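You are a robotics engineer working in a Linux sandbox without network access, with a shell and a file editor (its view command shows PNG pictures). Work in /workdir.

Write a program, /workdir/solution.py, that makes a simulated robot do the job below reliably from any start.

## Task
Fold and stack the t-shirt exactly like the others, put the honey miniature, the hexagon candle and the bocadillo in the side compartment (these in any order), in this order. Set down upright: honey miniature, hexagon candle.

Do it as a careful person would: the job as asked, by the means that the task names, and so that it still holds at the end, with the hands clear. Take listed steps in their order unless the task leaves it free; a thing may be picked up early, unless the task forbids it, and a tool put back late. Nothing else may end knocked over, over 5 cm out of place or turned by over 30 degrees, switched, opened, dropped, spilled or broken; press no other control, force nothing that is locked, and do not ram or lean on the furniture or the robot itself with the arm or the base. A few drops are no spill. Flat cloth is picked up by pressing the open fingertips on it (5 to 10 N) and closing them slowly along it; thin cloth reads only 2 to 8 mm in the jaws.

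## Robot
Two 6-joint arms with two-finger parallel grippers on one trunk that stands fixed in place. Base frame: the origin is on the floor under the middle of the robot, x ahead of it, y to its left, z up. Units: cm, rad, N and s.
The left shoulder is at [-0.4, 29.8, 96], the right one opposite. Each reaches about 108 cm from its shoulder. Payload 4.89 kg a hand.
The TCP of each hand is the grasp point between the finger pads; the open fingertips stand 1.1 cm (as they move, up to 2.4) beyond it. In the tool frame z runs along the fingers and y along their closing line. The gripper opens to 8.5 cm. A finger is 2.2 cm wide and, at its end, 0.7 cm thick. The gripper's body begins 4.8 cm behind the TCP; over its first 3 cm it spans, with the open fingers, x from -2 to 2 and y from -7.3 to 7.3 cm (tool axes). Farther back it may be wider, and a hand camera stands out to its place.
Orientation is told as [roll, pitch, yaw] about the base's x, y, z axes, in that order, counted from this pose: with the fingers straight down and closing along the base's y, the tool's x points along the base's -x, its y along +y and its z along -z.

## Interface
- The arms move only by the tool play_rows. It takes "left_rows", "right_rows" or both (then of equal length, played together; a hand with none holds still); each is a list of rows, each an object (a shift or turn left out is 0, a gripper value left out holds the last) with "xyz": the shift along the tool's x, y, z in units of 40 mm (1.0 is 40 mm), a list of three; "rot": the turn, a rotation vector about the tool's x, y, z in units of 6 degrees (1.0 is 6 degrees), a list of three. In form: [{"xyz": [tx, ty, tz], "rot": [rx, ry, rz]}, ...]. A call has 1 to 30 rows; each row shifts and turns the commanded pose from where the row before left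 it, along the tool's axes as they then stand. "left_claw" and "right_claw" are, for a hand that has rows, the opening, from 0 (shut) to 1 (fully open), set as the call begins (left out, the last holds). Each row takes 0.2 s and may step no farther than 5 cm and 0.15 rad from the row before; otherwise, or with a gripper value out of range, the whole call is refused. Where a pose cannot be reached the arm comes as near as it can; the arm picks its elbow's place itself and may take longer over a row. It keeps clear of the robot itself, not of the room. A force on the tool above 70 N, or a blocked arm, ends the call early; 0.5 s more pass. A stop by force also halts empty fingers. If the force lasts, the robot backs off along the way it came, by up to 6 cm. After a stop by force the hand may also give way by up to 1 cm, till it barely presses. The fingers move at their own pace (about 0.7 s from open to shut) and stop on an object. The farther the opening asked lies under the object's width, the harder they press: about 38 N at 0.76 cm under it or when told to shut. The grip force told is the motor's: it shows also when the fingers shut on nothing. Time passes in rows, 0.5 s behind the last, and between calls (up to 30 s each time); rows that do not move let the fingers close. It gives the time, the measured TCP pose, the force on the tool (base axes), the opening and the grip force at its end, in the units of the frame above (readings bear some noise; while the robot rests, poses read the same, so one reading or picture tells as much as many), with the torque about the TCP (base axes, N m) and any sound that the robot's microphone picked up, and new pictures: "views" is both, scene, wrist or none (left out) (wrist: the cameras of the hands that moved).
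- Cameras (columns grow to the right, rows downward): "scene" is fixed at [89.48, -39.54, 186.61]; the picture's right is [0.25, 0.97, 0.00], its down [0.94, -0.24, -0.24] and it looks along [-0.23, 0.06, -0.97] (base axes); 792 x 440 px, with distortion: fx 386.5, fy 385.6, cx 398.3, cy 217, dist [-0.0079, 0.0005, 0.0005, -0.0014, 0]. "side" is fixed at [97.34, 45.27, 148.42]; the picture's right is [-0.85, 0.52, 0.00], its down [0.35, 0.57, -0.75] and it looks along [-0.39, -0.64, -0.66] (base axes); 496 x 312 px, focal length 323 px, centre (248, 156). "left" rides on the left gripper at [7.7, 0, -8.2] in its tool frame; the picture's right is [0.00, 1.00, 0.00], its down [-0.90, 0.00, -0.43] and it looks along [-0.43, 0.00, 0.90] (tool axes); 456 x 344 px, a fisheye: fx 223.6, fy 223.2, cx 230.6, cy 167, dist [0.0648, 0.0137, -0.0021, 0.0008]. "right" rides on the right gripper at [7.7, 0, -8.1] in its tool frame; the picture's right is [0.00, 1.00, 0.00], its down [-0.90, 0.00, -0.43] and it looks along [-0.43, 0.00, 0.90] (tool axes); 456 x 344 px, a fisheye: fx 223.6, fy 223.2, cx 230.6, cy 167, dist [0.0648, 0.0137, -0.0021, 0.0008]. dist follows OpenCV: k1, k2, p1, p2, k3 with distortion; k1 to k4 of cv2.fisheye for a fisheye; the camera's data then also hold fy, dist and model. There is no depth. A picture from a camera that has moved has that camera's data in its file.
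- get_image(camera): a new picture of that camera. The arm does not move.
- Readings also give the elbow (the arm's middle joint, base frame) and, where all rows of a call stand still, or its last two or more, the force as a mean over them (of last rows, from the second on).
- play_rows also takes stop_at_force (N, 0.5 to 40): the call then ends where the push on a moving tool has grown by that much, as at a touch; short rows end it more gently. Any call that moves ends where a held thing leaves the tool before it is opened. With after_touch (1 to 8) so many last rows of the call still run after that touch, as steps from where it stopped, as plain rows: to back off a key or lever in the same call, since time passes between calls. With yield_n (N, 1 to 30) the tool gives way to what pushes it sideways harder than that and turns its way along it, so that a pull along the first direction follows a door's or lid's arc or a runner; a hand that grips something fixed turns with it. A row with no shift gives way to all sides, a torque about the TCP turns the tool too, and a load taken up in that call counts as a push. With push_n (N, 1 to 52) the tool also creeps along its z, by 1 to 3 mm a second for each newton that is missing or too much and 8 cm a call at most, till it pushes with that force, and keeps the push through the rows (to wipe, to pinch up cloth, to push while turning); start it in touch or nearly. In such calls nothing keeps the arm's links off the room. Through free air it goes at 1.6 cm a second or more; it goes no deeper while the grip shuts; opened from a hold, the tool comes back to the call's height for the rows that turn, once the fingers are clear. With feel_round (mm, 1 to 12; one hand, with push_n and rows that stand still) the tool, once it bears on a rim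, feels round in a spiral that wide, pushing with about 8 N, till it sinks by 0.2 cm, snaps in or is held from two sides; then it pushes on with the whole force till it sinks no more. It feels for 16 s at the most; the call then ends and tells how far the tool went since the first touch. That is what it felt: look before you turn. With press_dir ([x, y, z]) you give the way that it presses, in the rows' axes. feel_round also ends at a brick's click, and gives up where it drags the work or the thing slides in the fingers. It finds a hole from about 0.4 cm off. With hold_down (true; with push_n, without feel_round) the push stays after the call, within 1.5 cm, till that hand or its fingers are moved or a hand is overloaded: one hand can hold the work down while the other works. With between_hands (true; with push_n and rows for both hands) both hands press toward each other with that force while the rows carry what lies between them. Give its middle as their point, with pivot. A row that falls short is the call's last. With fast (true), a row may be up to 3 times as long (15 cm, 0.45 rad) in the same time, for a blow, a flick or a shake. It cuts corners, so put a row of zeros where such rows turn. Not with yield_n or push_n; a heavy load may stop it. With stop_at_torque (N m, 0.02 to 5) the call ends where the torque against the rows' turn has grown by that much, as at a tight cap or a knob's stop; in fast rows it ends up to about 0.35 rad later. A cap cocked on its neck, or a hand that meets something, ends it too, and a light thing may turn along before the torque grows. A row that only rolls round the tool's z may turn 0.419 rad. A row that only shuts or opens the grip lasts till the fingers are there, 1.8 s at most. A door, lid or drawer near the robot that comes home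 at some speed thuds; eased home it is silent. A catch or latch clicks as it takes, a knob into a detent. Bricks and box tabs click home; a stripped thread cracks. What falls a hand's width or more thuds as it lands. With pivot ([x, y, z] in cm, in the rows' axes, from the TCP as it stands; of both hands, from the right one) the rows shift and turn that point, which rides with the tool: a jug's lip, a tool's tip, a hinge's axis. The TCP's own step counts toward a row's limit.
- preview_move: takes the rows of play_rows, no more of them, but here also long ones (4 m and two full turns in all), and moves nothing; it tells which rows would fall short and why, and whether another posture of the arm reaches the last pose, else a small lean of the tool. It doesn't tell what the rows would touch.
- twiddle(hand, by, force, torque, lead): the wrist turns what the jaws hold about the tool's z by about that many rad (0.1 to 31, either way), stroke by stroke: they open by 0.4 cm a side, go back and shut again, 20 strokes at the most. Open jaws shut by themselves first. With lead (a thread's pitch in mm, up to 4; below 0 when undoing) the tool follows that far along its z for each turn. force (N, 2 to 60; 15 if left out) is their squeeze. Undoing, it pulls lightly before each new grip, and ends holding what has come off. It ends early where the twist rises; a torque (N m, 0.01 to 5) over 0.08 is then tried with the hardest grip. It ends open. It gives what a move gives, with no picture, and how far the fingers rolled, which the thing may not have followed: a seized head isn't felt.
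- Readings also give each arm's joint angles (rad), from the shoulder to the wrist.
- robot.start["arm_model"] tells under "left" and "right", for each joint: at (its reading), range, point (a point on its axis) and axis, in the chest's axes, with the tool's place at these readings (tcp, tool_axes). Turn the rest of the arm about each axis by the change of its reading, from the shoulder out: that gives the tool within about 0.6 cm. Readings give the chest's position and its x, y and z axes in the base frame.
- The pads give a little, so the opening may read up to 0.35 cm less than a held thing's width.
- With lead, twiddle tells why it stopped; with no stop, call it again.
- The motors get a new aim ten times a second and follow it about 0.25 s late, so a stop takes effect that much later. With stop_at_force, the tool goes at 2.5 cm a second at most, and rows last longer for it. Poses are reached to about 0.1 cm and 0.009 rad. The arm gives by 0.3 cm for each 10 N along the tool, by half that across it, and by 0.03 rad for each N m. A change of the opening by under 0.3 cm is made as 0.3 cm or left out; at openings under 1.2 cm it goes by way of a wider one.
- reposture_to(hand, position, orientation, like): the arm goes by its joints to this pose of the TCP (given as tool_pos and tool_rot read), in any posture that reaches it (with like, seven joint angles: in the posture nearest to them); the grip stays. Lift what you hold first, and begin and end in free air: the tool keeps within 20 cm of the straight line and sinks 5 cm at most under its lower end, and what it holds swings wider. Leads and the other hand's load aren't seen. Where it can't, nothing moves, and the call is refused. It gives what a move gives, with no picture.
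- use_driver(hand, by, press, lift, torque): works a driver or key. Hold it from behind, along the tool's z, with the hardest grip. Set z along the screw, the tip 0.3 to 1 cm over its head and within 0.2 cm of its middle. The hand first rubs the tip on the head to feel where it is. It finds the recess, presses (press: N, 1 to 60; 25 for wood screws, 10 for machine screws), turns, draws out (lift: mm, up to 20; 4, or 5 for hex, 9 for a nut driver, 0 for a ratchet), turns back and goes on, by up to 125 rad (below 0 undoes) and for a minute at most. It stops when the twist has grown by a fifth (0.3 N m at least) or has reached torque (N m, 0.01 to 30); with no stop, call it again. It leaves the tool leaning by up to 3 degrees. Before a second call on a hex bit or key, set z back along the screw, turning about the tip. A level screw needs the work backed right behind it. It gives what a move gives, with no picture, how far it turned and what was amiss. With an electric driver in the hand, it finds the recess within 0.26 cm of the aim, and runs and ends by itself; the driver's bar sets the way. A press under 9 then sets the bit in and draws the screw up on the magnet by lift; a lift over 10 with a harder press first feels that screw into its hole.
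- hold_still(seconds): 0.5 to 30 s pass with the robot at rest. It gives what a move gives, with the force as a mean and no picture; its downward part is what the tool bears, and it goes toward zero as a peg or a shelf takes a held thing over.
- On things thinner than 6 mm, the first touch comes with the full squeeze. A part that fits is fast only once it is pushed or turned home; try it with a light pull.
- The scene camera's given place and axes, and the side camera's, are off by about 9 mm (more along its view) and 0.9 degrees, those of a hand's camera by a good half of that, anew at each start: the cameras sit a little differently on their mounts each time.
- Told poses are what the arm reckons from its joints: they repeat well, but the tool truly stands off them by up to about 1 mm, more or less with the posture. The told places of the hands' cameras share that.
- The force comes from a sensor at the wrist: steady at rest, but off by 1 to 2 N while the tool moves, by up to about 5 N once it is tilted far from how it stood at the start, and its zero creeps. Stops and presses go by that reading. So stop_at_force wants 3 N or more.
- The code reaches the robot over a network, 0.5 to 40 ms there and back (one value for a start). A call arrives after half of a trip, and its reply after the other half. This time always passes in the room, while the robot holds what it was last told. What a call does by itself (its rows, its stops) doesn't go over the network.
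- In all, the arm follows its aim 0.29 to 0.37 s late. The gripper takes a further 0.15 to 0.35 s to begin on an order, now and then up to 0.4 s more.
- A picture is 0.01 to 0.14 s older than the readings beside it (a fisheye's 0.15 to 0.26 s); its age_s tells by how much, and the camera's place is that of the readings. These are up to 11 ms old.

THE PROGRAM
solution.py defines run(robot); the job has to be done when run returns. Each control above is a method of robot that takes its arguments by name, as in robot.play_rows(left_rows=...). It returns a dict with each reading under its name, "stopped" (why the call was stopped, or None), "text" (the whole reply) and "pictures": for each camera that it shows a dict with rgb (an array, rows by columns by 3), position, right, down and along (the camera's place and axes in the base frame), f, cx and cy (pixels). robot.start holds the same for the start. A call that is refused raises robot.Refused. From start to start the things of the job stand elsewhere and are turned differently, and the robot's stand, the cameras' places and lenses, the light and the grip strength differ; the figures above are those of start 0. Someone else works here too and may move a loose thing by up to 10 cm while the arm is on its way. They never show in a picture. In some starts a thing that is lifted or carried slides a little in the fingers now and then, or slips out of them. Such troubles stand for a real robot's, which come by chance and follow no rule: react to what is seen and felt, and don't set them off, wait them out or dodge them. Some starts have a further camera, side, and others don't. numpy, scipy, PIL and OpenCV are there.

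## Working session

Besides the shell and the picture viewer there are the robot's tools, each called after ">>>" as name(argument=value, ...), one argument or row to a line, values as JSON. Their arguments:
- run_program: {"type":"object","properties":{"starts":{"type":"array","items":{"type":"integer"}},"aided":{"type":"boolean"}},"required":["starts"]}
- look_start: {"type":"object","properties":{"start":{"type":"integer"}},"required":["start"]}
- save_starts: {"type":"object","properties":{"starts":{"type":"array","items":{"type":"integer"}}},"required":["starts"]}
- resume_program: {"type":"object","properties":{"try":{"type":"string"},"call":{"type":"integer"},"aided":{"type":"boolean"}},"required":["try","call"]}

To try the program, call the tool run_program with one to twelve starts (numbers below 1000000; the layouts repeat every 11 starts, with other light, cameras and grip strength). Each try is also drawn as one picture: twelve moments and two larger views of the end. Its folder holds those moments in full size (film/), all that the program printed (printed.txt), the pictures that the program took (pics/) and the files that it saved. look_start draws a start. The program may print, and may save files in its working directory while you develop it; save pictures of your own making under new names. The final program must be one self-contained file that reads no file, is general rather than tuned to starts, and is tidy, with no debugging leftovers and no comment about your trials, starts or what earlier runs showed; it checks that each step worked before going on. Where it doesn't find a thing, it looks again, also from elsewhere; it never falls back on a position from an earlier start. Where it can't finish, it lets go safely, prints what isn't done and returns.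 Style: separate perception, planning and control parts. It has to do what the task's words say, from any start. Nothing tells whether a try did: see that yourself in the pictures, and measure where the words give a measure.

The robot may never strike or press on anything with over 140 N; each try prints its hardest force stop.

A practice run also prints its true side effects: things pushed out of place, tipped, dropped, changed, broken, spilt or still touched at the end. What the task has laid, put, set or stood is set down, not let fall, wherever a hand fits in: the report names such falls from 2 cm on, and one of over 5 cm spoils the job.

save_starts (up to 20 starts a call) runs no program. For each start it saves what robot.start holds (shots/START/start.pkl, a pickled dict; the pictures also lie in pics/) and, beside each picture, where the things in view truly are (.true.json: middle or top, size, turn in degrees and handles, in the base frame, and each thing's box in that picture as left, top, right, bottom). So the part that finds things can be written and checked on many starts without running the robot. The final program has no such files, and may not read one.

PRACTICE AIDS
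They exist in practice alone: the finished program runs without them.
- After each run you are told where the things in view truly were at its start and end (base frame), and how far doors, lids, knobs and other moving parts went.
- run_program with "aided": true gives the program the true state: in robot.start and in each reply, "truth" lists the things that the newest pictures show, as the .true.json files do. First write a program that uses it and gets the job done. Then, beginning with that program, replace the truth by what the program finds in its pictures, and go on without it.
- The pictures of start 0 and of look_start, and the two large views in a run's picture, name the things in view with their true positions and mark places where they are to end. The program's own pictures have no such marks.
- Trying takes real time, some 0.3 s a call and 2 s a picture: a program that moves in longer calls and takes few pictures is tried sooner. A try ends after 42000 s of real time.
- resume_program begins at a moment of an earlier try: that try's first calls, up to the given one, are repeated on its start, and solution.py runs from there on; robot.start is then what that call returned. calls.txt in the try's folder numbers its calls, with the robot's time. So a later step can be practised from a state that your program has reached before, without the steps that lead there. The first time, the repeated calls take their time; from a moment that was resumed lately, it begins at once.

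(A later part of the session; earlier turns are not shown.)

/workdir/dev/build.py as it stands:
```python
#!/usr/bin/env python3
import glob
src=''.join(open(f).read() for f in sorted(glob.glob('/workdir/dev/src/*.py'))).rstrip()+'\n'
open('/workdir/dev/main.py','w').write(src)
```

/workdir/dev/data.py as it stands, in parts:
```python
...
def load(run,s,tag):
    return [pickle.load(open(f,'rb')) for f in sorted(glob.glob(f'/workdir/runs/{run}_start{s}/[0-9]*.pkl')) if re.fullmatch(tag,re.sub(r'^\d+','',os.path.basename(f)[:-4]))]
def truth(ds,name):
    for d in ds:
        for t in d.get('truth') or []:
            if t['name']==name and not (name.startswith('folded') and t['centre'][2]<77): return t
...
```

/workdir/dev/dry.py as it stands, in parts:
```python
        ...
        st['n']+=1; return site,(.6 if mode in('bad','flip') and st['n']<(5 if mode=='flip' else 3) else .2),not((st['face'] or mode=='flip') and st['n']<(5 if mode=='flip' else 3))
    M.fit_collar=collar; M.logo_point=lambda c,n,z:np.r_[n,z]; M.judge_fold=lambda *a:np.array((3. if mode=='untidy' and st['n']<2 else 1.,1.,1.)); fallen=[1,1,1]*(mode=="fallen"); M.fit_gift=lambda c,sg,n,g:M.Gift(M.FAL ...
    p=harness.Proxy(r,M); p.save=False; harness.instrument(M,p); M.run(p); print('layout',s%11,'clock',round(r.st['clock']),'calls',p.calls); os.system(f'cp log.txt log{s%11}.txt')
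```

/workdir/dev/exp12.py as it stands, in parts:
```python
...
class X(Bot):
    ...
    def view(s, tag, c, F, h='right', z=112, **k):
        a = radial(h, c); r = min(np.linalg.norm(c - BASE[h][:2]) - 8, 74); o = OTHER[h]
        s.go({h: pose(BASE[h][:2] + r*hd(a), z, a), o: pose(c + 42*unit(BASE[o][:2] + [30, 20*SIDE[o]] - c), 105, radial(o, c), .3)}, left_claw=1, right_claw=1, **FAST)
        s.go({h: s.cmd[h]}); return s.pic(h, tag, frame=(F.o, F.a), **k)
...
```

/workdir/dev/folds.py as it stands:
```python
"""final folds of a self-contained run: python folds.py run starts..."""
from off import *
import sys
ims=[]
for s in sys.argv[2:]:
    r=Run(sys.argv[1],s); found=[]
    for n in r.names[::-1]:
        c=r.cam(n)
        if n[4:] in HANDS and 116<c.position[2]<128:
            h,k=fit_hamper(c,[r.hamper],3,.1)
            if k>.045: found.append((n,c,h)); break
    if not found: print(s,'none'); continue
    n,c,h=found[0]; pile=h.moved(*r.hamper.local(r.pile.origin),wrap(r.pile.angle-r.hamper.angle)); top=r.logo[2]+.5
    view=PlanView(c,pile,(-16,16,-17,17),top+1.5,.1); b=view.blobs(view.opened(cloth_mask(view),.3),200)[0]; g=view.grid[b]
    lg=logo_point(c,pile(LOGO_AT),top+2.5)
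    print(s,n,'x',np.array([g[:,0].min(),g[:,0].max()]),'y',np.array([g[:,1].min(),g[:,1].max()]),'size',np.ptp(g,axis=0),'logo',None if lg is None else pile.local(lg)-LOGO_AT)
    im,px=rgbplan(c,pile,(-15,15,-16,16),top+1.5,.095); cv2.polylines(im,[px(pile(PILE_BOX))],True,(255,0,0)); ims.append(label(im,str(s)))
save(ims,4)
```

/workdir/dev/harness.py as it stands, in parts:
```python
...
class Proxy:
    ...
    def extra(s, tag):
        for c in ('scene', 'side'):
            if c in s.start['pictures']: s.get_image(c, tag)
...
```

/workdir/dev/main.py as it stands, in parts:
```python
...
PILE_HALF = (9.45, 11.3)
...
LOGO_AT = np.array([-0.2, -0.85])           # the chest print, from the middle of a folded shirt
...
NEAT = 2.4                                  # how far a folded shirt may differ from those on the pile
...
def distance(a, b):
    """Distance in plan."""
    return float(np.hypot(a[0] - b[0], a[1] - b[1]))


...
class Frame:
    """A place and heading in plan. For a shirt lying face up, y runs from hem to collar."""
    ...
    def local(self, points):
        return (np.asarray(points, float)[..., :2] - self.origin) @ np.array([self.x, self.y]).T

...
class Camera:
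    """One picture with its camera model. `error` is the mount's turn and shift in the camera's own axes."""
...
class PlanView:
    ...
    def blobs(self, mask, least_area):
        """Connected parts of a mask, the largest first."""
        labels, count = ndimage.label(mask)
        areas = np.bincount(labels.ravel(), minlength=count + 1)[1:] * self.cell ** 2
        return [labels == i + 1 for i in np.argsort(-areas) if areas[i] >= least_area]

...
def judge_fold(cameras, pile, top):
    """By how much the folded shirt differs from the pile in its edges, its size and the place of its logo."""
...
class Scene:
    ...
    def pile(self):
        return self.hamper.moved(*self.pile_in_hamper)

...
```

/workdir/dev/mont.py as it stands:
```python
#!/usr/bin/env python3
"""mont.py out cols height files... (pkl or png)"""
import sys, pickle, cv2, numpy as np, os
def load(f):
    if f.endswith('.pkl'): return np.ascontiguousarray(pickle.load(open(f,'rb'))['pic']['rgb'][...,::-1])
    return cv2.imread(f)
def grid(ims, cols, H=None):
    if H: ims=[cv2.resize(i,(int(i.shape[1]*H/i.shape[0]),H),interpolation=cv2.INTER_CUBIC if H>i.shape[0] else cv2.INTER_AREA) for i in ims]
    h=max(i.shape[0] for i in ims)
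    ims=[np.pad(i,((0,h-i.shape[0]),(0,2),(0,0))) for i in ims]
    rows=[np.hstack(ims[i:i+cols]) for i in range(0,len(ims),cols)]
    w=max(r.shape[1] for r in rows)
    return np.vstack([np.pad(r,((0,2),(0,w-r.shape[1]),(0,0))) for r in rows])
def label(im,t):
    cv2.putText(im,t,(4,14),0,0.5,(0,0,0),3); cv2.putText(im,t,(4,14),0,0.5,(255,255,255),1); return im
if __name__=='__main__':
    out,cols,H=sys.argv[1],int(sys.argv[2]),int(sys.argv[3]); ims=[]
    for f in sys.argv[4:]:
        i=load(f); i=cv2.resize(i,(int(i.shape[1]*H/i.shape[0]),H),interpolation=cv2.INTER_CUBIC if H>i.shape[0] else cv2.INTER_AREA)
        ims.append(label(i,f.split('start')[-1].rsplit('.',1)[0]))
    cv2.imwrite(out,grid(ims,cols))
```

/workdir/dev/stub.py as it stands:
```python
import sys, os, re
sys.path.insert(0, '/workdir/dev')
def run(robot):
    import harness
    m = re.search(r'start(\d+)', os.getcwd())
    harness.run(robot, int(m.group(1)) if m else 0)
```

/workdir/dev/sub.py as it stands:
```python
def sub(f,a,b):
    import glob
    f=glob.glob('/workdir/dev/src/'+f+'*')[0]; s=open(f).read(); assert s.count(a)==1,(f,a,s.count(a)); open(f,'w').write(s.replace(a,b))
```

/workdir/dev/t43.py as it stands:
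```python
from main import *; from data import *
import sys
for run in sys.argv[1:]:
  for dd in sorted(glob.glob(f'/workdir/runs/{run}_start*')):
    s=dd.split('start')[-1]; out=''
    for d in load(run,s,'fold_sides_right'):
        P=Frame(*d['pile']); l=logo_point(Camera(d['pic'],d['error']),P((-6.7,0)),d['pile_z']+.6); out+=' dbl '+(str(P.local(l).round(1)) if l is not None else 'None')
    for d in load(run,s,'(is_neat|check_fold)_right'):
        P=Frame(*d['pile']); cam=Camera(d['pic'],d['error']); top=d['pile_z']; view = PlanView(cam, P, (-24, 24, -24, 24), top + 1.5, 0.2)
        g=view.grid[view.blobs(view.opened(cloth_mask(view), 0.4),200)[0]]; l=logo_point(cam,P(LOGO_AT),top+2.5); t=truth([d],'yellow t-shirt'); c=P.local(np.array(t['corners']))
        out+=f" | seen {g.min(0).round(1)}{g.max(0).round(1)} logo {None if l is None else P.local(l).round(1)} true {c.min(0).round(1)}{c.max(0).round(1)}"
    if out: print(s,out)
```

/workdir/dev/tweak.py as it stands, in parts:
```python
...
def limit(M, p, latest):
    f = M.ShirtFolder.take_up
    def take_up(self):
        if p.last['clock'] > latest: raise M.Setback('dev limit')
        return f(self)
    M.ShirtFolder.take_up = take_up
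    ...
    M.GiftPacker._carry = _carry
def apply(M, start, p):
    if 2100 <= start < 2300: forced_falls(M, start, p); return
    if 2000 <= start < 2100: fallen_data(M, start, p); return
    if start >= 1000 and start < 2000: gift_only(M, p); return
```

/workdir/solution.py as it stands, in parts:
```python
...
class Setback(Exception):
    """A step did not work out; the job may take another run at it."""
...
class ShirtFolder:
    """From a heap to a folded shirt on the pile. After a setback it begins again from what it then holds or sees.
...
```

```bash
cd /workdir/dev; python t43.py 018 022; python folds.py 025 3300 3301 3303 3304 3305 3306 3307 3308 3309 3310; python - <<'E'
from data import *
d=load('022',660,'check_fold_right|is_neat_right')
d=load('022',660,'(is_neat|check_fold)_right')
for t in d[0]['truth']:
    if 'shirt' in t['name']: print(t)
E
```

```text
550  dbl [-6.2 -0.6] | seen [ -9.6 -11.4][10.2 11.4] logo [-0.9  0.3] true [ -9.5 -11.2][ 9.9 10. ]
551  dbl [-6.7 -0.6] | seen [ -9.6 -11. ][10.2 12. ] logo [-0.9  0.4] true [ -9.7 -10.7][10.3 10.4]
552  dbl [-6.8 -0.2] | seen [ -9.2 -11.2][10.2 11.6] logo [-1.3  0.6] true [ -9.4 -10.6][ 9.1 10.9]
553  dbl [-7.1 -0.3] dbl [-7.2  0.2] | seen [ -9.2 -11.6][ 9.8 11.4] logo [-0.   0.4] true [ -8.9 -11.3][ 9.5 10. ] | seen [ -8.8 -13.2][ 9.4 11.8] logo [-0.8  0. ] true [ -9.1 -13.1][ 8.9 10.3]
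554  dbl [-7.3 -0.3] dbl [-6.6  0.5] | seen [-10.8 -12.4][ 9.8 10.6] logo [-0.6 -0. ] true [-10.3 -12.4][9.5 8.8] | seen [-14.6 -11.8][ 8.8 11.4] logo [-0.   0.3] true [ -8.1 -11.7][ 8.8 10.8] | seen [-15.2 -11.6][ 8.4 11.4] logo [-0.1  0.2] true [ -8.1 -11.7][ 8.8 10.8] | seen [-14.6 -11.6][ 8.8 11. ] logo [-0.   0.2] true [ -8.1 -11.7][ 8.8 10.8] | seen [-15.2 -11.8][ 8.4 11.6] logo [-0.1  0.3] true [ -8.1 -11.7][ 8.8 10.8]
555  dbl [-7.  0.] | seen [ -9.  -11.8][ 9.6 10.6] logo [-0.7 -0.2] true [ -9.2 -11.7][9.2 9.5]
558  dbl [-6.3 -0.7] | seen [ -9.4 -10.8][10.6 11.2] logo [0.6 0. ] true [-9.6 -9.2][10.1  8.8]
559  dbl [-7.  -0.4] | seen [ -9.4 -12.2][11.2 11.8] logo [0.4 0.7] true [ -9.1 -11.2][11.5 10.7]
560  dbl [-5.9 -1.1] | seen [ -9.2 -11.2][ 9.6 12. ] logo [-1.   0.8] true [ -8.8 -10.4][ 9.5 11.5]
660  dbl [-6.2 -0.1] | seen [ -9.4 -12.4][ 9.2 11.4] logo [-0.9  0.2] true [ -9.6 -11.8][8.9 9.8]
661  dbl [-6.9 -0.4] | seen [ -9.2 -10.8][10.2 12.2] logo [-0.2  1.5] true [ -8.4 -10.6][ 8.7 11.3] | seen [ -9.2 -10.4][10.4 12. ] logo [-0.2  1.4] true [ -8.4 -10.6][ 8.7 11.3]
662  dbl [-6.9 -0.3] | seen [ -9.  -11.6][10.  11.6] logo [-1.1  0.7] true [ -8.8 -10.4][ 8.4 11.4]
663  dbl [-6.1 -0.5] | seen [ -8.8 -12. ][ 9.6 11. ] logo [-0.7  0.5] true [ -8.7 -11.3][9.6 9.8]
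664  dbl [-6.3 -0.1] | seen [ -9.  -11.2][10.6 12. ] logo [-0.4  0.8] true [ -8.8 -11.2][11.  10.9]
665  dbl [-6.7 -0.1] | seen [ -9.6 -12.6][10.  11.6] logo [-0.6  0.2] true [ -9.1 -12.4][ 9.3 10.8]
666  dbl [-7.5 -0.3] | seen [ -9.4 -11.4][10.4 11.8] logo [-0.3  0.7] true [ -9.4 -10.6][10.2 10.7]
667  dbl [-6.4 -1. ] | seen [ -9.4 -11. ][ 9.8 11.8] logo [-1.2 -0.2] true [ -9.2 -11.3][ 8.3 11.1]
668  dbl [-6.9 -0.3] | seen [ -9.8 -11.6][ 9.6 11.4] logo [-0.7 -0.1] true [ -9.9 -11.2][9.1 9.5]
669  dbl [-6.3 -0.5] | seen [ -9.8 -14.2][ 9.2 11. ] logo [-1.  -0.1] true [ -8.6 -12.2][8.9 9.8] | seen [ -9.8 -13.6][ 9.2 10.6] logo [-1. -0.] true [ -8.6 -12.2][8.9 9.8] | seen [ -9.8 -13.8][ 9.2 10.4] logo [-1.  -0.1] true [ -8.6 -12.2][8.9 9.8] | seen [-10.  -14.2][ 9.4 11.2] logo [-0.9 -0.1] true [ -8.6 -12.2][8.9 9.8]
670  dbl [-6.3 -0.7] | seen [ -9.2 -12.2][ 9.4 11.6] logo [-1.4  0.2] true [ -8.3 -11.7][ 8.3 10.7]
673  dbl [-6.5 -0.2] | seen [ -9.4 -12.2][10.4 11. ] logo [-1. -0.] true [ -9.3 -10.8][ 8.7 10.2]
3300 244_left x [-9.6 10.6] y [-10.7  11.8] size [20.2 22.5] logo [-0.29  1.66]
3301 221_left x [-9.4 10.7] y [-11.8  11.2] size [20.1 23. ] logo [-0.35  0.86]
3303 194_right x [-10.1   9.7] y [-13.3  11.1] size [19.8 24.4] logo [-0.59  0.38]
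3304 192_right x [-9.5  9.6] y [-11.5  12.5] size [19.1 24. ] logo [-0.8   1.64]
3305 192_right x [-8.8 10.2] y [-12.2  11.3] size [19.  23.5] logo [-0.42  0.9 ]
3306 189_right x [-9.1  9.8] y [-11.7  11.6] size [18.9 23.3] logo [-0.44  1.25]
3307 220_left x [-9.1 10.9] y [-11.4  11. ] size [20.  22.4] logo [-0.02  0.72]
3308 198_right x [-10.6   9.7] y [-11.9  11.5] size [20.3 23.4] logo [-0.98  0.92]
3309 217_left x [-9.2 11. ] y [-11.7  10.7] size [20.2 22.4] logo [-0.31  0.79]
3310 219_left x [-9.7 10.5] y [-11.7  11.2] size [20.2 22.9] logo [-0.6   1.24]
{'name': 'yellow t-shirt', 'centre': [64.5, 5.3, 80.5], 'corners': [[64.8, 17.9, 81.9], [50.9, 3.7, 81.2], [64.1, -9.3, 79.6], [78.1, 7.1, 80.8]], 'top_z': 82.8, 'own_corners': [[59.7, 1.0, 79.8], [55.0, 1.4, 79.4], [61.9, 1.6, 81.0], [58.8, 6.7, 79.3]], 'lies_open': 0.28, 'neck': [57.6, -3.7, 79.4]}
{'name': 'folded yellow t-shirt', 'centre': [63.7, 4.1, 78.2], 'size': [18.9, 22.9, 2.1], 'yaw': 136.0, 'tilt': 0, 'foot_top_z': [77.2, 79.3]}
{'name': 'folded yellow t-shirt', 'centre': [63.4, 3.8, 76.1], 'size': [18.9, 22.9, 2.1], 'yaw': 135.0, 'tilt': 0, 'foot_top_z': [74.9, 77.3]}
```

View /workdir/v/a.png

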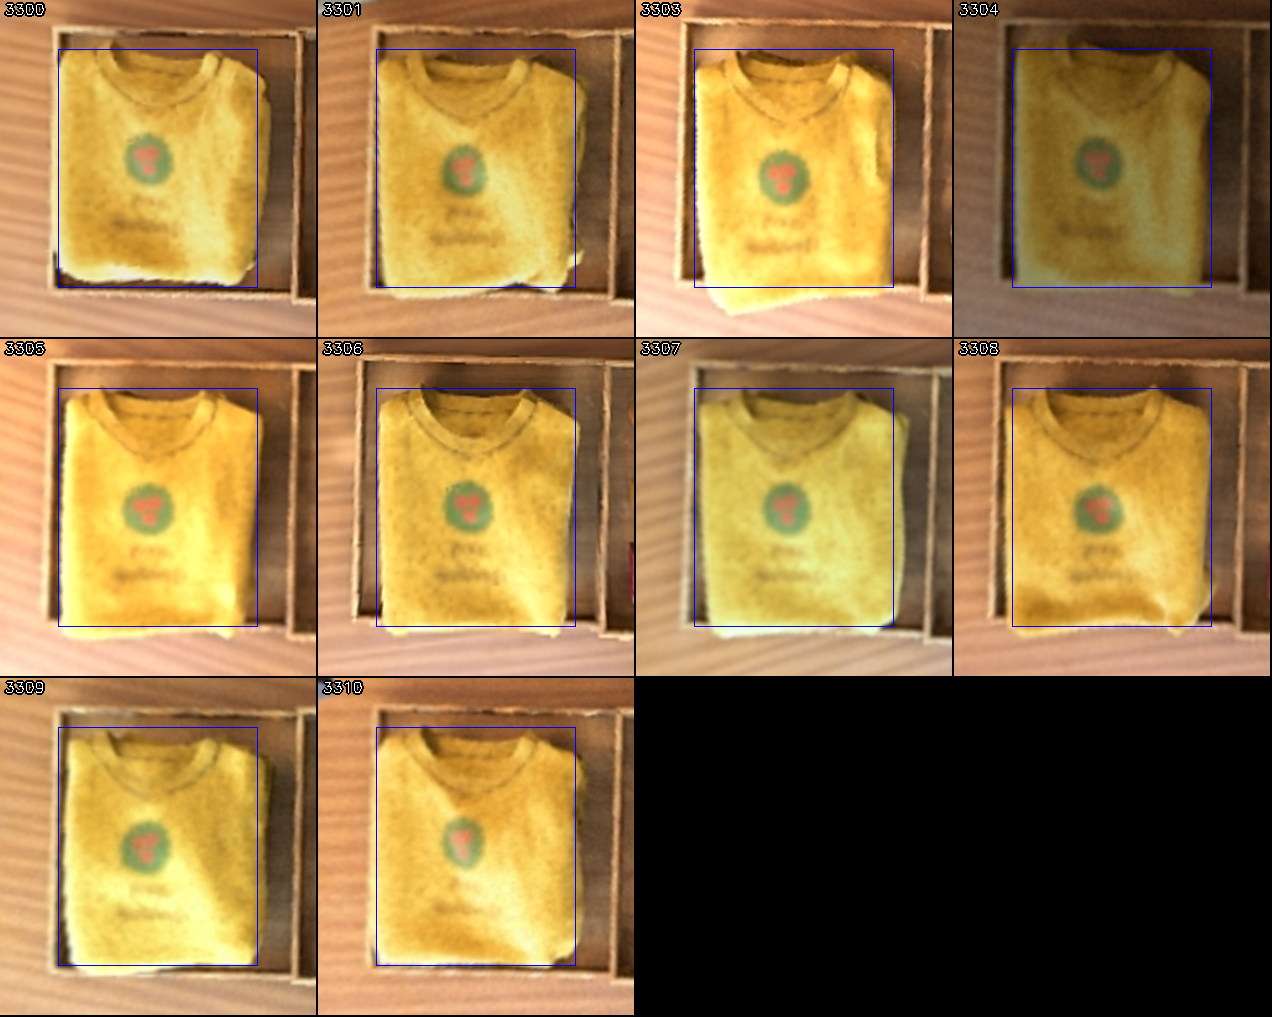

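```bash
cd /workdir/dev; cat > e27.py <<'E'
from sub import sub
sub('10',"NEAT = 2.4                                  # how far a folded shirt may differ from those on the pile",
 "NEAT = (2.4, 2.4, 2.4, 1.5)                 # what a folded shirt may be off by: edges, size, logo, parts sticking out")
sub('50','''    """By how much the folded shirt differs from the pile in its edges, its size and the place of its logo."""''',
 '''    """How far the folded shirt differs from the pile in edges, size and the logo's place; and how far a part sticks out."""''')
sub('50','''        return np.full(3, np.inf)
    points = view.grid[blobs[0]]
    return np.array([(np.abs(points) - PILE_HALF).max(), (np.ptp(points, axis=0) - 2 * np.array(PILE_HALF)).max(),
                     distance(np.mean(logos, 0), pile(LOGO_AT))])''',
'''        return np.full(4, np.inf)
    points = view.grid[blobs[0]]
    low, high = np.percentile(points, (4, 96), axis=0)
    bulk = (high - low) / 2 / 0.92
    return np.array([(np.abs(points) - PILE_HALF).max(), np.abs(np.ptp(points, axis=0) - 2 * np.array(PILE_HALF)).max(),
                     distance(np.mean(logos, 0), pile(LOGO_AT)), (np.abs(points - (low + high) / 2) - bulk).max()])''')
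sub('85',"if judge_fold(cameras, scene.pile, scene.pile_z).max() < NEAT:","if (judge_fold(cameras, scene.pile, scene.pile_z) < NEAT).all():")
E
python e27.py; python build.py; sed -i 's/else 1.,1.,1.))/else 1.,1.,1.,1.))/' dry.py
cat > t82.py <<'E'
from main import *; from data import *
import sys
for run in sys.argv[1:]:
  for dd in sorted(glob.glob(f'/workdir/runs/{run}_start*')):
    s=dd.split('start')[-1]
    for d in load(run,s,'(is_neat|check_fold)_right'):
        P=Frame(*d['pile']); cam=Camera(d['pic'],d['error']); top=d['pile_z']; t=truth([d],'yellow t-shirt'); c=P.local(np.array(t['corners']))
        print(s, judge_fold([cam],P,top).round(1), c.min(0).round(1), c.max(0).round(1), t['top_z'], t['lies_open'])
E
python t82.py 017 018 022
```

```text
440 [0.6 1.1 1.5 0.6] [-9.8 -9.9] [ 9.7 10.2] 82.9 0.28
443 [0.9 0.9 1.9 0.9] [-9.3 -9.8] [ 8.6 11.6] 82.8 0.28
444 [0.6 0.6 1.8 0.5] [ -9.  -10.6] [ 9.5 10.9] 82.8 0.28
445 [1.7 1.1 2.2 0.9] [-8.7 -8.4] [ 7.6 12.7] 83.4 0.26
447 [2.2 2.4 2.9 1.2] [-10.8  -6.9] [10.2 11.4] 83.7 0.27
447 [1.7 2.4 2.9 1.2] [-10.8  -6.9] [10.2 11.4] 83.7 0.27
449 [1.2 2.4 1.7 0.8] [ -9.4 -11.6] [ 9.4 11.1] 83.3 0.29
450 [0.8 0.9 1.3 0.7] [ -9.6 -10.9] [ 8.9 11. ] 82.6 0.27
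550 [0.8 0.9 1.4 0.6] [ -9.5 -11.2] [ 9.9 10. ] 82.3 0.28
551 [0.8 1.1 1.5 0.9] [ -9.7 -10.7] [10.3 10.4] 82.3 0.29
552 [0.8 0.6 1.8 0.9] [ -9.4 -10.6] [ 9.1 10.9] 82.5 0.27
553 [0.4 0.4 1.2 0.9] [ -8.9 -11.3] [ 9.5 10. ] 82.7 0.28
553 [1.9 2.4 1.  1.1] [ -9.1 -13.1] [ 8.9 10.3] 82.1 0.29
554 [1.6 1.9 0.9 1.4] [-10.3 -12.4] [9.5 8.8] 82.3 0.29
554 [5.3 4.6 1.2 0.9] [ -8.1 -11.7] [ 8.8 10.8] 82.4 0.26
554 [6.1 5.1 1.1 1.2] [ -8.1 -11.7] [ 8.8 10.8] 82.4 0.26
554 [5.3 4.6 1.1 1.2] [ -8.1 -11.7] [ 8.8 10.8] 82.4 0.26
554 [5.8 4.9 1.2 1.1] [ -8.1 -11.7] [ 8.8 10.8] 82.4 0.26
555 [0.9 0.4 0.8 0.6] [ -9.2 -11.7] [9.2 9.5] 82.9 0.27
558 [1.3 1.4 1.1 1. ] [-9.6 -9.2] [10.1  8.8] 83.3 0.27
559 [1.8 1.9 1.7 1.1] [ -9.1 -11.2] [11.5 10.7] 82.7 0.29
560 [0.7 0.9 1.8 0.6] [ -8.8 -10.4] [ 9.5 11.5] 83.3 0.27
660 [1.4 1.4 1.3 0.8] [ -9.6 -11.8] [8.9 9.8] 82.8 0.28
661 [0.8 0.6 2.3 0.9] [ -8.4 -10.6] [ 8.7 11.3] 83.1 0.27
661 [1.1 0.9 2.3 1.2] [ -8.4 -10.6] [ 8.7 11.3] 83.1 0.27
662 [0.8 0.6 1.8 1.1] [ -8.8 -10.4] [ 8.4 11.4] 83.3 0.27
663 [0.9 0.6 1.5 0.6] [ -8.7 -11.3] [9.6 9.8] 82.7 0.27
664 [1.3 1.1 1.7 0.9] [ -8.8 -11.2] [11.  10.9] 82.5 0.29
665 [1.4 1.6 1.2 1.1] [ -9.1 -12.4] [ 9.3 10.8] 83.3 0.29
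666 [1.1 1.1 1.5 0.7] [ -9.4 -10.6] [10.2 10.7] 82.6 0.28
667 [0.4 0.4 1.2 0.9] [ -9.2 -11.3] [ 8.3 11.1] 82.7 0.27
668 [0.7 0.6 0.9 0.6] [ -9.9 -11.2] [9.1 9.5] 83.0 0.28
669 [3.2 2.9 1.1 1.6] [ -8.6 -12.2] [8.9 9.8] 82.9 0.27
669 [2.4 1.6 1.1 1.3] [ -8.6 -12.2] [8.9 9.8] 82.9 0.27
669 [2.7 1.6 1.1 1.3] [ -8.6 -12.2] [8.9 9.8] 82.9 0.27
669 [3.2 3.1 1.1 1.6] [ -8.6 -12.2] [8.9 9.8] 82.9 0.27
670 [1.2 1.4 1.6 0.8] [ -8.3 -11.7] [ 8.3 10.7] 82.7 0.27
673 [1.3 1.1 1.1 0.9] [ -9.3 -10.8] [ 8.7 10.2] 82.7 0.27
```

```bash
cd /workdir/dev; python - <<'E'
s=open('tweak.py').read()
s=s.replace("def apply(M, start, p):\n","""def reject_once(M, start, p):
    check = M.ShirtFolder.check_fold; left = [1]
    def check_fold(self):
        check(self)
        if left: left.pop(); p.extra('rejected'); raise M.Setback('forced rejection')
    M.ShirtFolder.check_fold = check_fold
def apply(M, start, p):
    if 4400 <= start < 4500: limit(M, p, 400); reject_once(M, start, p); return
""")
open('tweak.py','w').write(s)
E
cp -r src src_026; cp ../solution.py solution_025.py; cp stub.py ../solution.py; python dry.py up 44 2>&1 | tail -2
```

```text
Done.
layout 0 clock 265 calls 207
```

>>> run_program(
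  starts=[4400,4401,4402,4403,4404,4405,4406,4407,4408,4409,4410,4413],
  aided=true,
)

```text
start 4400: the program ran to its end; ended at 561 s after 341 calls; force stops 0; side effects: none; picture: runs/026_start4400/film.png
truly, at the start (base frame, cm): yellow t-shirt middle [86.6, -64.5, 77.7], its own corners (two of the hem, then the upper outer ends) [[89.2, -62.2, 74.7], [85.8, -63.0, 74.6], [76.7, -61.2, 74.6], [94.3, -71.0, 75.0]], the middle of its top edge [84.5, -68.8, 74.7], 20% lying open; honey miniature middle [53.6, -21.0, 78.1], turned -67.0 degrees; side compartment top [58.3, 8.3, 75.1], turned 142.0 degrees; hexagon candle middle [56.5, -27.7, 77.8], turned -67.0 degrees; bocadillo middle [59.6, -34.9, 76.6], turned -67.0 degrees; folded yellow t-shirt middle [72.1, -2.6, 78.2], turned 142.0 degrees; gift hamper middle [68.3, 0.4, 76.3], turned 142.0 degrees; gift board middle [56.7, -28.1, 74.9], turned -67.0 degrees; folded yellow t-shirt middle [72.2, -3.3, 76.1], turned 141.0 degrees
truly, at the end (base frame, cm): yellow t-shirt middle [72.8, -0.5, 80.5], its own corners (two of the hem, then the upper outer ends) [[68.0, -5.7, 79.6], [64.7, -4.9, 79.7], [71.9, -2.7, 80.8], [67.3, -0.8, 79.3]], the middle of its top edge [67.2, -10.2, 79.4], 27% lying open; honey miniature middle [63.1, 15.3, 77.9], turned -116.0 degrees; side compartment top [58.1, 8.4, 75.1], turned 142.0 degrees; hexagon candle middle [57.8, 8.0, 77.6], turned 53.0 degrees; bocadillo middle [52.7, 1.4, 76.4], turned 51.0 degrees
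Setback with the shirt: forced rejection
Setback with the shirt: the hands do not hold the ends of its diagonal
Setback with the shirt: its shoulders do not lie flat
Done.

start 4401: the program ran to its end; ended at 528 s after 322 calls; force stops 0; side effects: none; picture: runs/026_start4401/film.png
truly, at the start (base frame, cm): yellow t-shirt middle [95.2, -68.1, 77.7], its own corners (two of the hem, then the upper outer ends) [[97.3, -65.3, 74.7], [94.1, -66.7, 74.6], [84.8, -66.6, 74.6], [103.9, -73.1, 75.0]], the middle of its top edge [93.8, -72.6, 74.7], 19% lying open; honey miniature middle [57.5, -40.2, 78.1], turned 137.0 degrees; side compartment top [54.6, 1.3, 75.1], turned 120.0 degrees; hexagon candle middle [52.1, -35.3, 77.8], turned 137.0 degrees; bocadillo middle [46.3, -29.9, 76.6], turned 137.0 degrees; gift board middle [51.8, -34.9, 74.9], turned 137.0 degrees; folded yellow t-shirt middle [63.5, -13.9, 78.2], turned 121.0 degrees; gift hamper middle [61.1, -9.7, 76.3], turned 120.0 degrees; folded yellow t-shirt middle [63.2, -13.7, 76.1], turned 120.0 degrees
truly, at the end (base frame, cm): yellow t-shirt middle [64.6, -12.7, 80.5], its own corners (two of the hem, then the upper outer ends) [[58.8, -17.0, 80.2], [54.4, -14.8, 79.4], [62.2, -15.6, 80.7], [58.5, -10.4, 79.3]], the middle of its top edge [56.0, -19.3, 79.4], 28% lying open; honey miniature middle [47.1, -3.4, 77.9], turned 131.0 degrees; side compartment top [54.7, 1.4, 75.1], turned 121.0 degrees; hexagon candle middle [54.5, 1.2, 77.6], turned -148.0 degrees; bocadillo middle [61.4, 5.2, 76.4], turned -148.0 degrees
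Setback with the shirt: forced rejection
Setback with the shirt: its shoulders do not lie flat
Done.

start 4402: the program ran to its end; ended at 641 s after 388 calls; force stops 0; side effects: none; picture: runs/026_start4402/film.png
truly, at the start (base frame, cm): yellow t-shirt middle [77.2, -4.7, 77.7], its own corners (two of the hem, then the upper outer ends) [[80.7, -4.3, 74.7], [77.5, -3.0, 74.6], [71.2, 3.8, 74.6], [79.7, -14.6, 75.0]], the middle of its top edge [73.0, -6.9, 74.7], 19% lying open; honey miniature middle [73.7, 45.1, 78.1], turned 86.0 degrees; side compartment top [97.6, 70.1, 75.1], turned 86.0 degrees; hexagon candle middle [74.2, 52.4, 77.8], turned 86.0 degrees; bocadillo middle [74.7, 60.3, 76.6], turned 86.0 degrees
truly, at the end (base frame, cm): yellow t-shirt middle [95.5, 52.8, 80.6], its own corners (two of the hem, then the upper outer ends) [[90.9, 54.1, 80.1], [88.6, 58.7, 80.5], [93.1, 52.8, 80.1], [89.6, 56.4, 79.4]], the middle of its top edge [86.0, 53.2, 81.0], 28% lying open; honey miniature middle [87.9, 71.2, 77.9], turned 1.0 degrees; side compartment top [97.2, 70.0, 75.1], turned 86.0 degrees; hexagon candle middle [106.1, 69.9, 77.6], turned -6.0 degrees; bocadillo middle [96.6, 70.5, 76.4], turned -1.0 degrees
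Setback with the shirt: forced rejection
Setback with the shirt: its halves do not lie on one another
Done.

start 4403: the program ran to its end; ended at 576 s after 348 calls; force stops 0; side effects: none; picture: runs/026_start4403/film.png
truly, at the start (base frame, cm): yellow t-shirt middle [82.4, -68.8, 77.7], its own corners (two of the hem, then the upper outer ends) [[85.0, -66.4, 74.7], [81.6, -67.3, 74.6], [72.4, -65.7, 74.6], [90.3, -75.2, 75.0]], the middle of its top edge [80.4, -73.1, 74.7], 19% lying open; honey miniature middle [43.4, -29.7, 78.1], turned -45.0 degrees; side compartment top [46.5, 2.8, 75.1], turned 146.0 degrees; hexagon candle middle [48.6, -34.9, 77.8], turned -45.0 degrees; bocadillo middle [54.2, -40.4, 76.6], turned -45.0 degrees; folded yellow t-shirt middle [61.0, -7.1, 78.2], turned 146.0 degrees; gift hamper middle [57.0, -4.4, 76.3], turned 146.0 degrees; folded yellow t-shirt middle [61.2, -7.8, 76.1], turned 145.0 degrees; gift board middle [49.0, -35.2, 74.9], turned -45.0 degrees
truly, at the end (base frame, cm): yellow t-shirt middle [61.2, -6.4, 80.5], its own corners (two of the hem, then the upper outer ends) [[57.6, -10.0, 79.9], [51.1, -11.9, 79.4], [59.1, -9.8, 80.3], [55.7, -6.3, 79.3]], the middle of its top edge [56.4, -17.3, 79.4], 29% lying open; honey miniature middle [50.9, 9.4, 77.9], turned 30.0 degrees; side compartment top [46.5, 2.9, 75.1], turned 146.0 degrees; hexagon candle middle [46.2, 2.7, 77.6], turned 55.0 degrees; bocadillo middle [41.6, -4.3, 76.4], turned 56.0 degrees
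Setback with the shirt: forced rejection
Setback with the shirt: the hands do not hold the ends of its diagonal
Setback with the shirt: the hands do not hold the ends of its diagonal
Done.

start 4404: the program ran to its end; ended at 500 s after 299 calls; force stops 0; side effects: none; picture: runs/026_start4404/film.png
truly, at the start (base frame, cm): yellow t-shirt middle [90.0, -82.6, 77.7], its own corners (two of the hem, then the upper outer ends) [[92.7, -80.4, 74.7], [89.2, -81.1, 74.6], [80.2, -78.8, 74.6], [97.3, -89.6, 75.0]], the middle of its top edge [87.6, -86.8, 74.7], 19% lying open; honey miniature middle [51.3, -40.7, 78.1], turned 156.0 degrees; side compartment top [44.4, -5.0, 75.1], turned 142.0 degrees; hexagon candle middle [44.6, -37.7, 77.8], turned 156.0 degrees; bocadillo middle [37.4, -34.5, 76.6], turned 156.0 degrees; folded yellow t-shirt middle [58.4, -15.7, 78.2], turned 143.0 degrees; gift board middle [44.2, -37.5, 74.9], turned 156.0 degrees; gift hamper middle [54.5, -12.8, 76.3], turned 142.0 degrees; folded yellow t-shirt middle [58.5, -16.5, 76.1], turned 142.0 degrees
truly, at the end (base frame, cm): yellow t-shirt middle [58.4, -15.4, 80.6], its own corners (two of the hem, then the upper outer ends) [[55.0, -21.7, 80.0], [50.2, -21.2, 79.4], [56.2, -19.0, 80.2], [52.9, -14.8, 79.3]], the middle of its top edge [53.9, -25.0, 79.4], 27% lying open; honey miniature middle [39.3, -11.6, 77.9], turned 147.0 degrees; side compartment top [44.4, -5.0, 75.1], turned 142.0 degrees; hexagon candle middle [44.1, -5.4, 77.6], turned -128.0 degrees; bocadillo middle [49.2, 1.2, 76.4], turned -128.0 degrees
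Setback with the shirt: forced rejection
Setback with the shirt: the hands do not hold the ends of its diagonal
Done.

start 4405: the program ran to its end; ended at 526 s after 318 calls; force stops 0; side effects: none; picture: runs/026_start4405/film.png
truly, at the start (base frame, cm): yellow t-shirt middle [91.8, -69.5, 77.7], its own corners (two of the hem, then the upper outer ends) [[94.5, -67.2, 74.7], [91.0, -67.9, 74.6], [82.0, -65.8, 74.6], [99.3, -76.2, 75.0]], the middle of its top edge [89.6, -73.7, 74.7], 19% lying open; honey miniature middle [49.8, -36.1, 78.1], turned 140.0 degrees; side compartment top [47.2, -3.6, 75.1], turned 150.0 degrees; hexagon candle middle [44.2, -31.5, 77.8], turned 140.0 degrees; bocadillo middle [38.1, -26.4, 76.6], turned 140.0 degrees; gift board middle [43.8, -31.2, 74.9], turned 140.0 degrees; gift hamper middle [58.3, -10.0, 76.3], turned 150.0 degrees; folded yellow t-shirt middle [62.5, -12.3, 78.2], turned 150.0 degrees; folded yellow t-shirt middle [62.6, -12.9, 76.1], turned 150.0 degrees
truly, at the end (base frame, cm): yellow t-shirt middle [84.4, -24.2, 75.8], its own corners (two of the hem, then the upper outer ends) [[90.0, -46.5, 74.7], [77.4, -22.8, 74.6], [81.8, -25.2, 76.1], [70.2, -34.2, 75.0]], the middle of its top edge [79.3, -9.9, 75.7], 40% lying open; honey miniature middle [49.8, -36.1, 78.1], turned 140.0 degrees; side compartment top [47.2, -3.6, 75.1], turned 150.0 degrees; hexagon candle middle [44.2, -31.5, 77.8], turned 140.0 degrees; bocadillo middle [38.1, -26.4, 76.6], turned 140.0 degrees
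Setback with the shirt: forced rejection
Setback with the shirt: the hands do not hold the ends of its diagonal
Setback with the shirt: the chest print does not show on the doubled shirt
Setback with the shirt: its shoulders do not lie flat
Setback with the shirt: dev limit
Setback with the shirt: dev limit
Setback with the shirt: dev limit
Setback with the shirt: dev limit
Setback with the shirt: dev limit
Setback with the shirt: dev limit
Not done: fold the t-shirt neatly onto its pile; put the honey miniature in the side compartment; put the hexagon candle in the side compartment; put the bocadillo in the side compartment

start 4406: the program ran to its end; ended at 456 s after 290 calls; force stops 0; side effects: none; picture: runs/026_start4406/film.png
truly, at the start (base frame, cm): yellow t-shirt middle [95.2, -59.1, 77.7], its own corners (two of the hem, then the upper outer ends) [[98.2, -57.3, 74.7], [94.7, -57.5, 74.6], [86.1, -54.0, 74.6], [101.6, -67.0, 75.0]], the middle of its top edge [92.4, -62.9, 74.7], 19% lying open; honey miniature middle [54.6, -25.8, 78.1], turned 144.0 degrees; side compartment top [54.7, 8.9, 75.1], turned 125.0 degrees; hexagon candle middle [48.7, -21.5, 77.8], turned 144.0 degrees; bocadillo middle [42.4, -16.8, 76.6], turned 144.0 degrees; folded yellow t-shirt middle [64.8, -5.5, 78.2], turned 125.0 degrees; gift hamper middle [62.0, -1.6, 76.3], turned 125.0 degrees; folded yellow t-shirt middle [64.2, -5.2, 76.1], turned 124.0 degrees; gift board middle [48.3, -21.2, 74.9], turned 144.0 degrees
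truly, at the end (base frame, cm): yellow t-shirt middle [65.6, -4.9, 80.5], its own corners (two of the hem, then the upper outer ends) [[59.8, -8.6, 79.8], [55.4, -7.2, 79.4], [63.6, -6.1, 80.0], [59.2, -3.5, 79.3]], the middle of its top edge [57.7, -12.2, 79.4], 28% lying open; honey miniature middle [47.7, 4.1, 77.9], turned 148.0 degrees; side compartment top [54.7, 8.9, 75.1], turned 125.0 degrees; hexagon candle middle [54.7, 8.9, 77.6], turned -146.0 degrees; bocadillo middle [61.4, 13.5, 76.4], turned -145.0 degrees
Setback with the shirt: forced rejection
Setback with the shirt: the hands do not hold the ends of its diagonal
Done.

start 4407: the program ran to its end; ended at 509 s after 306 calls; force stops 0; side effects: none; picture: runs/026_start4407/film.png
truly, at the start (base frame, cm): yellow t-shirt middle [91.1, -76.5, 77.7], its own corners (two of the hem, then the upper outer ends) [[93.5, -74.0, 74.7], [90.2, -75.1, 74.6], [81.0, -74.0, 74.6], [99.3, -82.4, 75.0]], the middle of its top edge [89.4, -81.0, 74.7], 19% lying open; honey miniature middle [43.2, -30.6, 78.1], turned -46.0 degrees; side compartment top [60.2, -2.5, 75.1], turned 113.0 degrees; hexagon candle middle [48.3, -35.8, 77.8], turned -46.0 degrees; bocadillo middle [53.8, -41.4, 76.6], turned -46.0 degrees; gift hamper middle [65.2, -14.4, 76.3], turned 113.0 degrees; folded yellow t-shirt middle [67.1, -18.8, 78.2], turned 113.0 degrees; folded yellow t-shirt middle [67.1, -19.0, 76.1], turned 112.0 degrees; gift board middle [48.6, -36.2, 74.9], turned -46.0 degrees
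truly, at the end (base frame, cm): yellow t-shirt middle [68.4, -17.5, 80.6], its own corners (two of the hem, then the upper outer ends) [[64.6, -15.4, 80.1], [57.1, -15.8, 79.4], [65.3, -20.6, 80.4], [62.5, -15.6, 79.3]], the middle of its top edge [58.3, -23.5, 79.4], 29% lying open; honey miniature middle [67.8, 1.7, 77.9], turned 22.0 degrees; side compartment top [60.3, -2.5, 75.1], turned 112.0 degrees; hexagon candle middle [60.1, -2.3, 77.6], turned 24.0 degrees; bocadillo middle [52.9, -5.6, 76.4], turned 21.0 degrees
Setback with the shirt: the cloth slipped out
Setback with the shirt: forced rejection
Done.

start 4408: the program ran to its end; ended at 502 s after 316 calls; force stops 0; side effects: none; picture: runs/026_start4408/film.png
truly, at the start (base frame, cm): yellow t-shirt middle [88.8, -81.0, 77.7], its own corners (two of the hem, then the upper outer ends) [[89.8, -77.6, 74.7], [87.3, -80.1, 74.6], [78.6, -83.4, 74.6], [98.8, -82.4, 75.0]], the middle of its top edge [89.3, -85.7, 74.7], 19% lying open; honey miniature middle [38.6, -35.9, 78.1], turned 117.0 degrees; side compartment top [56.9, -7.0, 75.1], turned 124.0 degrees; hexagon candle middle [35.3, -29.4, 77.8], turned 117.0 degrees; bocadillo middle [31.7, -22.3, 76.6], turned 117.0 degrees; gift hamper middle [64.0, -17.7, 76.3], turned 124.0 degrees; folded yellow t-shirt middle [66.7, -21.7, 78.2], turned 124.0 degrees; folded yellow t-shirt middle [66.1, -21.4, 76.1], turned 123.0 degrees
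truly, at the end (base frame, cm): yellow t-shirt middle [67.3, -21.6, 80.5], its own corners (two of the hem, then the upper outer ends) [[61.5, -29.0, 79.4], [58.8, -25.4, 79.4], [64.3, -24.0, 79.8], [61.6, -18.7, 79.3]], the middle of its top edge [59.5, -28.7, 79.7], 27% lying open; honey miniature middle [49.6, -11.8, 77.9], turned 120.0 degrees; side compartment top [56.9, -7.1, 75.1], turned 124.0 degrees; hexagon candle middle [56.6, -7.2, 77.6], turned -147.0 degrees; bocadillo middle [63.7, -2.7, 76.4], turned 33.0 degrees
Setback with the shirt: forced rejection
Setback with the shirt: the hands do not hold the ends of its diagonal
Done.

start 4409: the program ran to its end; ended at 522 s after 333 calls; force stops 0; side effects: none; picture: runs/026_start4409/film.png
truly, at the start (base frame, cm): yellow t-shirt middle [86.3, -62.8, 77.7], its own corners (two of the hem, then the upper outer ends) [[89.0, -60.5, 74.7], [85.6, -61.2, 74.6], [76.5, -59.2, 74.6], [93.9, -69.5, 75.0]], the middle of its top edge [84.1, -67.0, 74.7], 20% lying open; honey miniature middle [59.5, -38.9, 78.1], turned 135.0 degrees; side compartment top [52.8, -1.6, 75.1], turned 141.0 degrees; hexagon candle middle [54.3, -33.8, 77.8], turned 135.0 degrees; bocadillo middle [48.7, -28.3, 76.6], turned 135.0 degrees; folded yellow t-shirt middle [66.5, -12.7, 78.2], turned 141.0 degrees; gift hamper middle [62.7, -9.7, 76.3], turned 141.0 degrees; folded yellow t-shirt middle [66.5, -13.4, 76.1], turned 140.0 degrees; gift board middle [53.9, -33.5, 74.9], turned 135.0 degrees
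truly, at the end (base frame, cm): yellow t-shirt middle [91.4, -29.1, 78.1], its own corners (two of the hem, then the upper outer ends) [[92.7, -37.7, 74.7], [98.5, -26.3, 74.6], [87.5, -31.5, 74.6], [93.1, -35.8, 76.0]], the middle of its top edge [84.5, -31.0, 79.4], 15% lying open; honey miniature middle [59.5, -38.9, 78.1], turned 135.0 degrees; side compartment top [52.8, -1.5, 75.1], turned 141.0 degrees; hexagon candle middle [54.3, -33.8, 77.8], turned 135.0 degrees; bocadillo middle [48.7, -28.3, 76.6], turned 135.0 degrees
Setback with the shirt: forced rejection
Setback with the shirt: the hands do not hold the ends of its diagonal
Setback with the shirt: its halves do not lie on one another
Setback with the shirt: it could not be taken up
Setback with the shirt: it could not be taken up
Setback with the shirt: the hands do not hold the ends of its diagonal
Setback with the shirt: dev limit
Setback with the shirt: dev limit
Setback with the shirt: dev limit
Setback with the shirt: dev limit
Not done: fold the t-shirt neatly onto its pile; put the honey miniature in the side compartment; put the hexagon candle in the side compartment; put the bocadillo in the side compartment

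start 4410: the program ran to its end; ended at 506 s after 304 calls; force stops 0; side effects: none; picture: runs/026_start4410/film.png
truly, at the start (base frame, cm): yellow t-shirt middle [96.4, -67.9, 77.7], its own corners (two of the hem, then the upper outer ends) [[99.4, -66.0, 74.7], [95.9, -66.2, 74.6], [87.3, -62.8, 74.6], [102.9, -75.6, 75.0]], the middle of its top edge [93.6, -71.7, 74.7], 20% lying open; honey miniature middle [45.2, -28.2, 78.1], turned -14.0 degrees; side compartment top [66.3, 3.9, 75.1], turned 129.0 degrees; hexagon candle middle [52.3, -29.9, 77.8], turned -14.0 degrees; bocadillo middle [60.0, -31.8, 76.6], turned -14.0 degrees; gift board middle [52.8, -30.1, 74.9], turned -14.0 degrees; gift hamper middle [74.3, -6.2, 76.3], turned 129.0 degrees; folded yellow t-shirt middle [77.4, -9.9, 78.2], turned 129.0 degrees; folded yellow t-shirt middle [76.8, -9.7, 76.1], turned 128.0 degrees
truly, at the end (base frame, cm): yellow t-shirt middle [77.8, -9.3, 80.6], its own corners (two of the hem, then the upper outer ends) [[73.5, -10.9, 80.3], [67.7, -11.3, 79.4], [74.8, -12.5, 80.3], [71.1, -8.0, 79.4]], the middle of its top edge [69.7, -17.9, 79.6], 27% lying open; honey miniature middle [73.4, 8.8, 77.9], turned 25.0 degrees; side compartment top [66.6, 3.8, 75.1], turned 128.0 degrees; hexagon candle middle [66.3, 3.5, 77.6], turned 38.0 degrees; bocadillo middle [60.0, -1.3, 76.4], turned 37.0 degrees
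Setback with the shirt: forced rejection
Setback with the shirt: the hands do not hold the ends of its diagonal
Done.

start 4413: the program ran to its end; ended at 595 s after 360 calls; force stops 0; side effects: none; picture: runs/026_start4413/film.png
truly, at the start (base frame, cm): yellow t-shirt middle [77.2, -4.7, 77.7], its own corners (two of the hem, then the upper outer ends) [[80.7, -4.3, 74.7], [77.5, -3.0, 74.6], [71.2, 3.8, 74.6], [79.7, -14.6, 75.0]], the middle of its top edge [73.0, -6.9, 74.7], 19% lying open; honey miniature middle [73.7, 45.1, 78.1], turned 86.0 degrees; side compartment top [97.6, 70.1, 75.1], turned 86.0 degrees; hexagon candle middle [74.2, 52.4, 77.8], turned 86.0 degrees; bocadillo middle [74.7, 60.3, 76.6], turned 86.0 degrees
truly, at the end (base frame, cm): yellow t-shirt middle [96.0, 52.6, 80.5], its own corners (two of the hem, then the upper outer ends) [[89.8, 54.1, 79.8], [87.7, 57.0, 79.4], [93.2, 52.3, 80.2], [92.0, 58.4, 79.4]], the middle of its top edge [85.1, 52.6, 78.4], 27% lying open; honey miniature middle [88.4, 70.9, 77.9], turned 14.0 degrees; side compartment top [97.2, 70.0, 75.1], turned 86.0 degrees; hexagon candle middle [105.7, 69.3, 77.6], turned -10.0 degrees; bocadillo middle [96.9, 70.4, 76.4], turned -2.0 degrees
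Setback with the shirt: forced rejection
Setback with the shirt: the hands do not hold the ends of its diagonal
Setback with the shirt: an arm fell short of its aim
Done.
```

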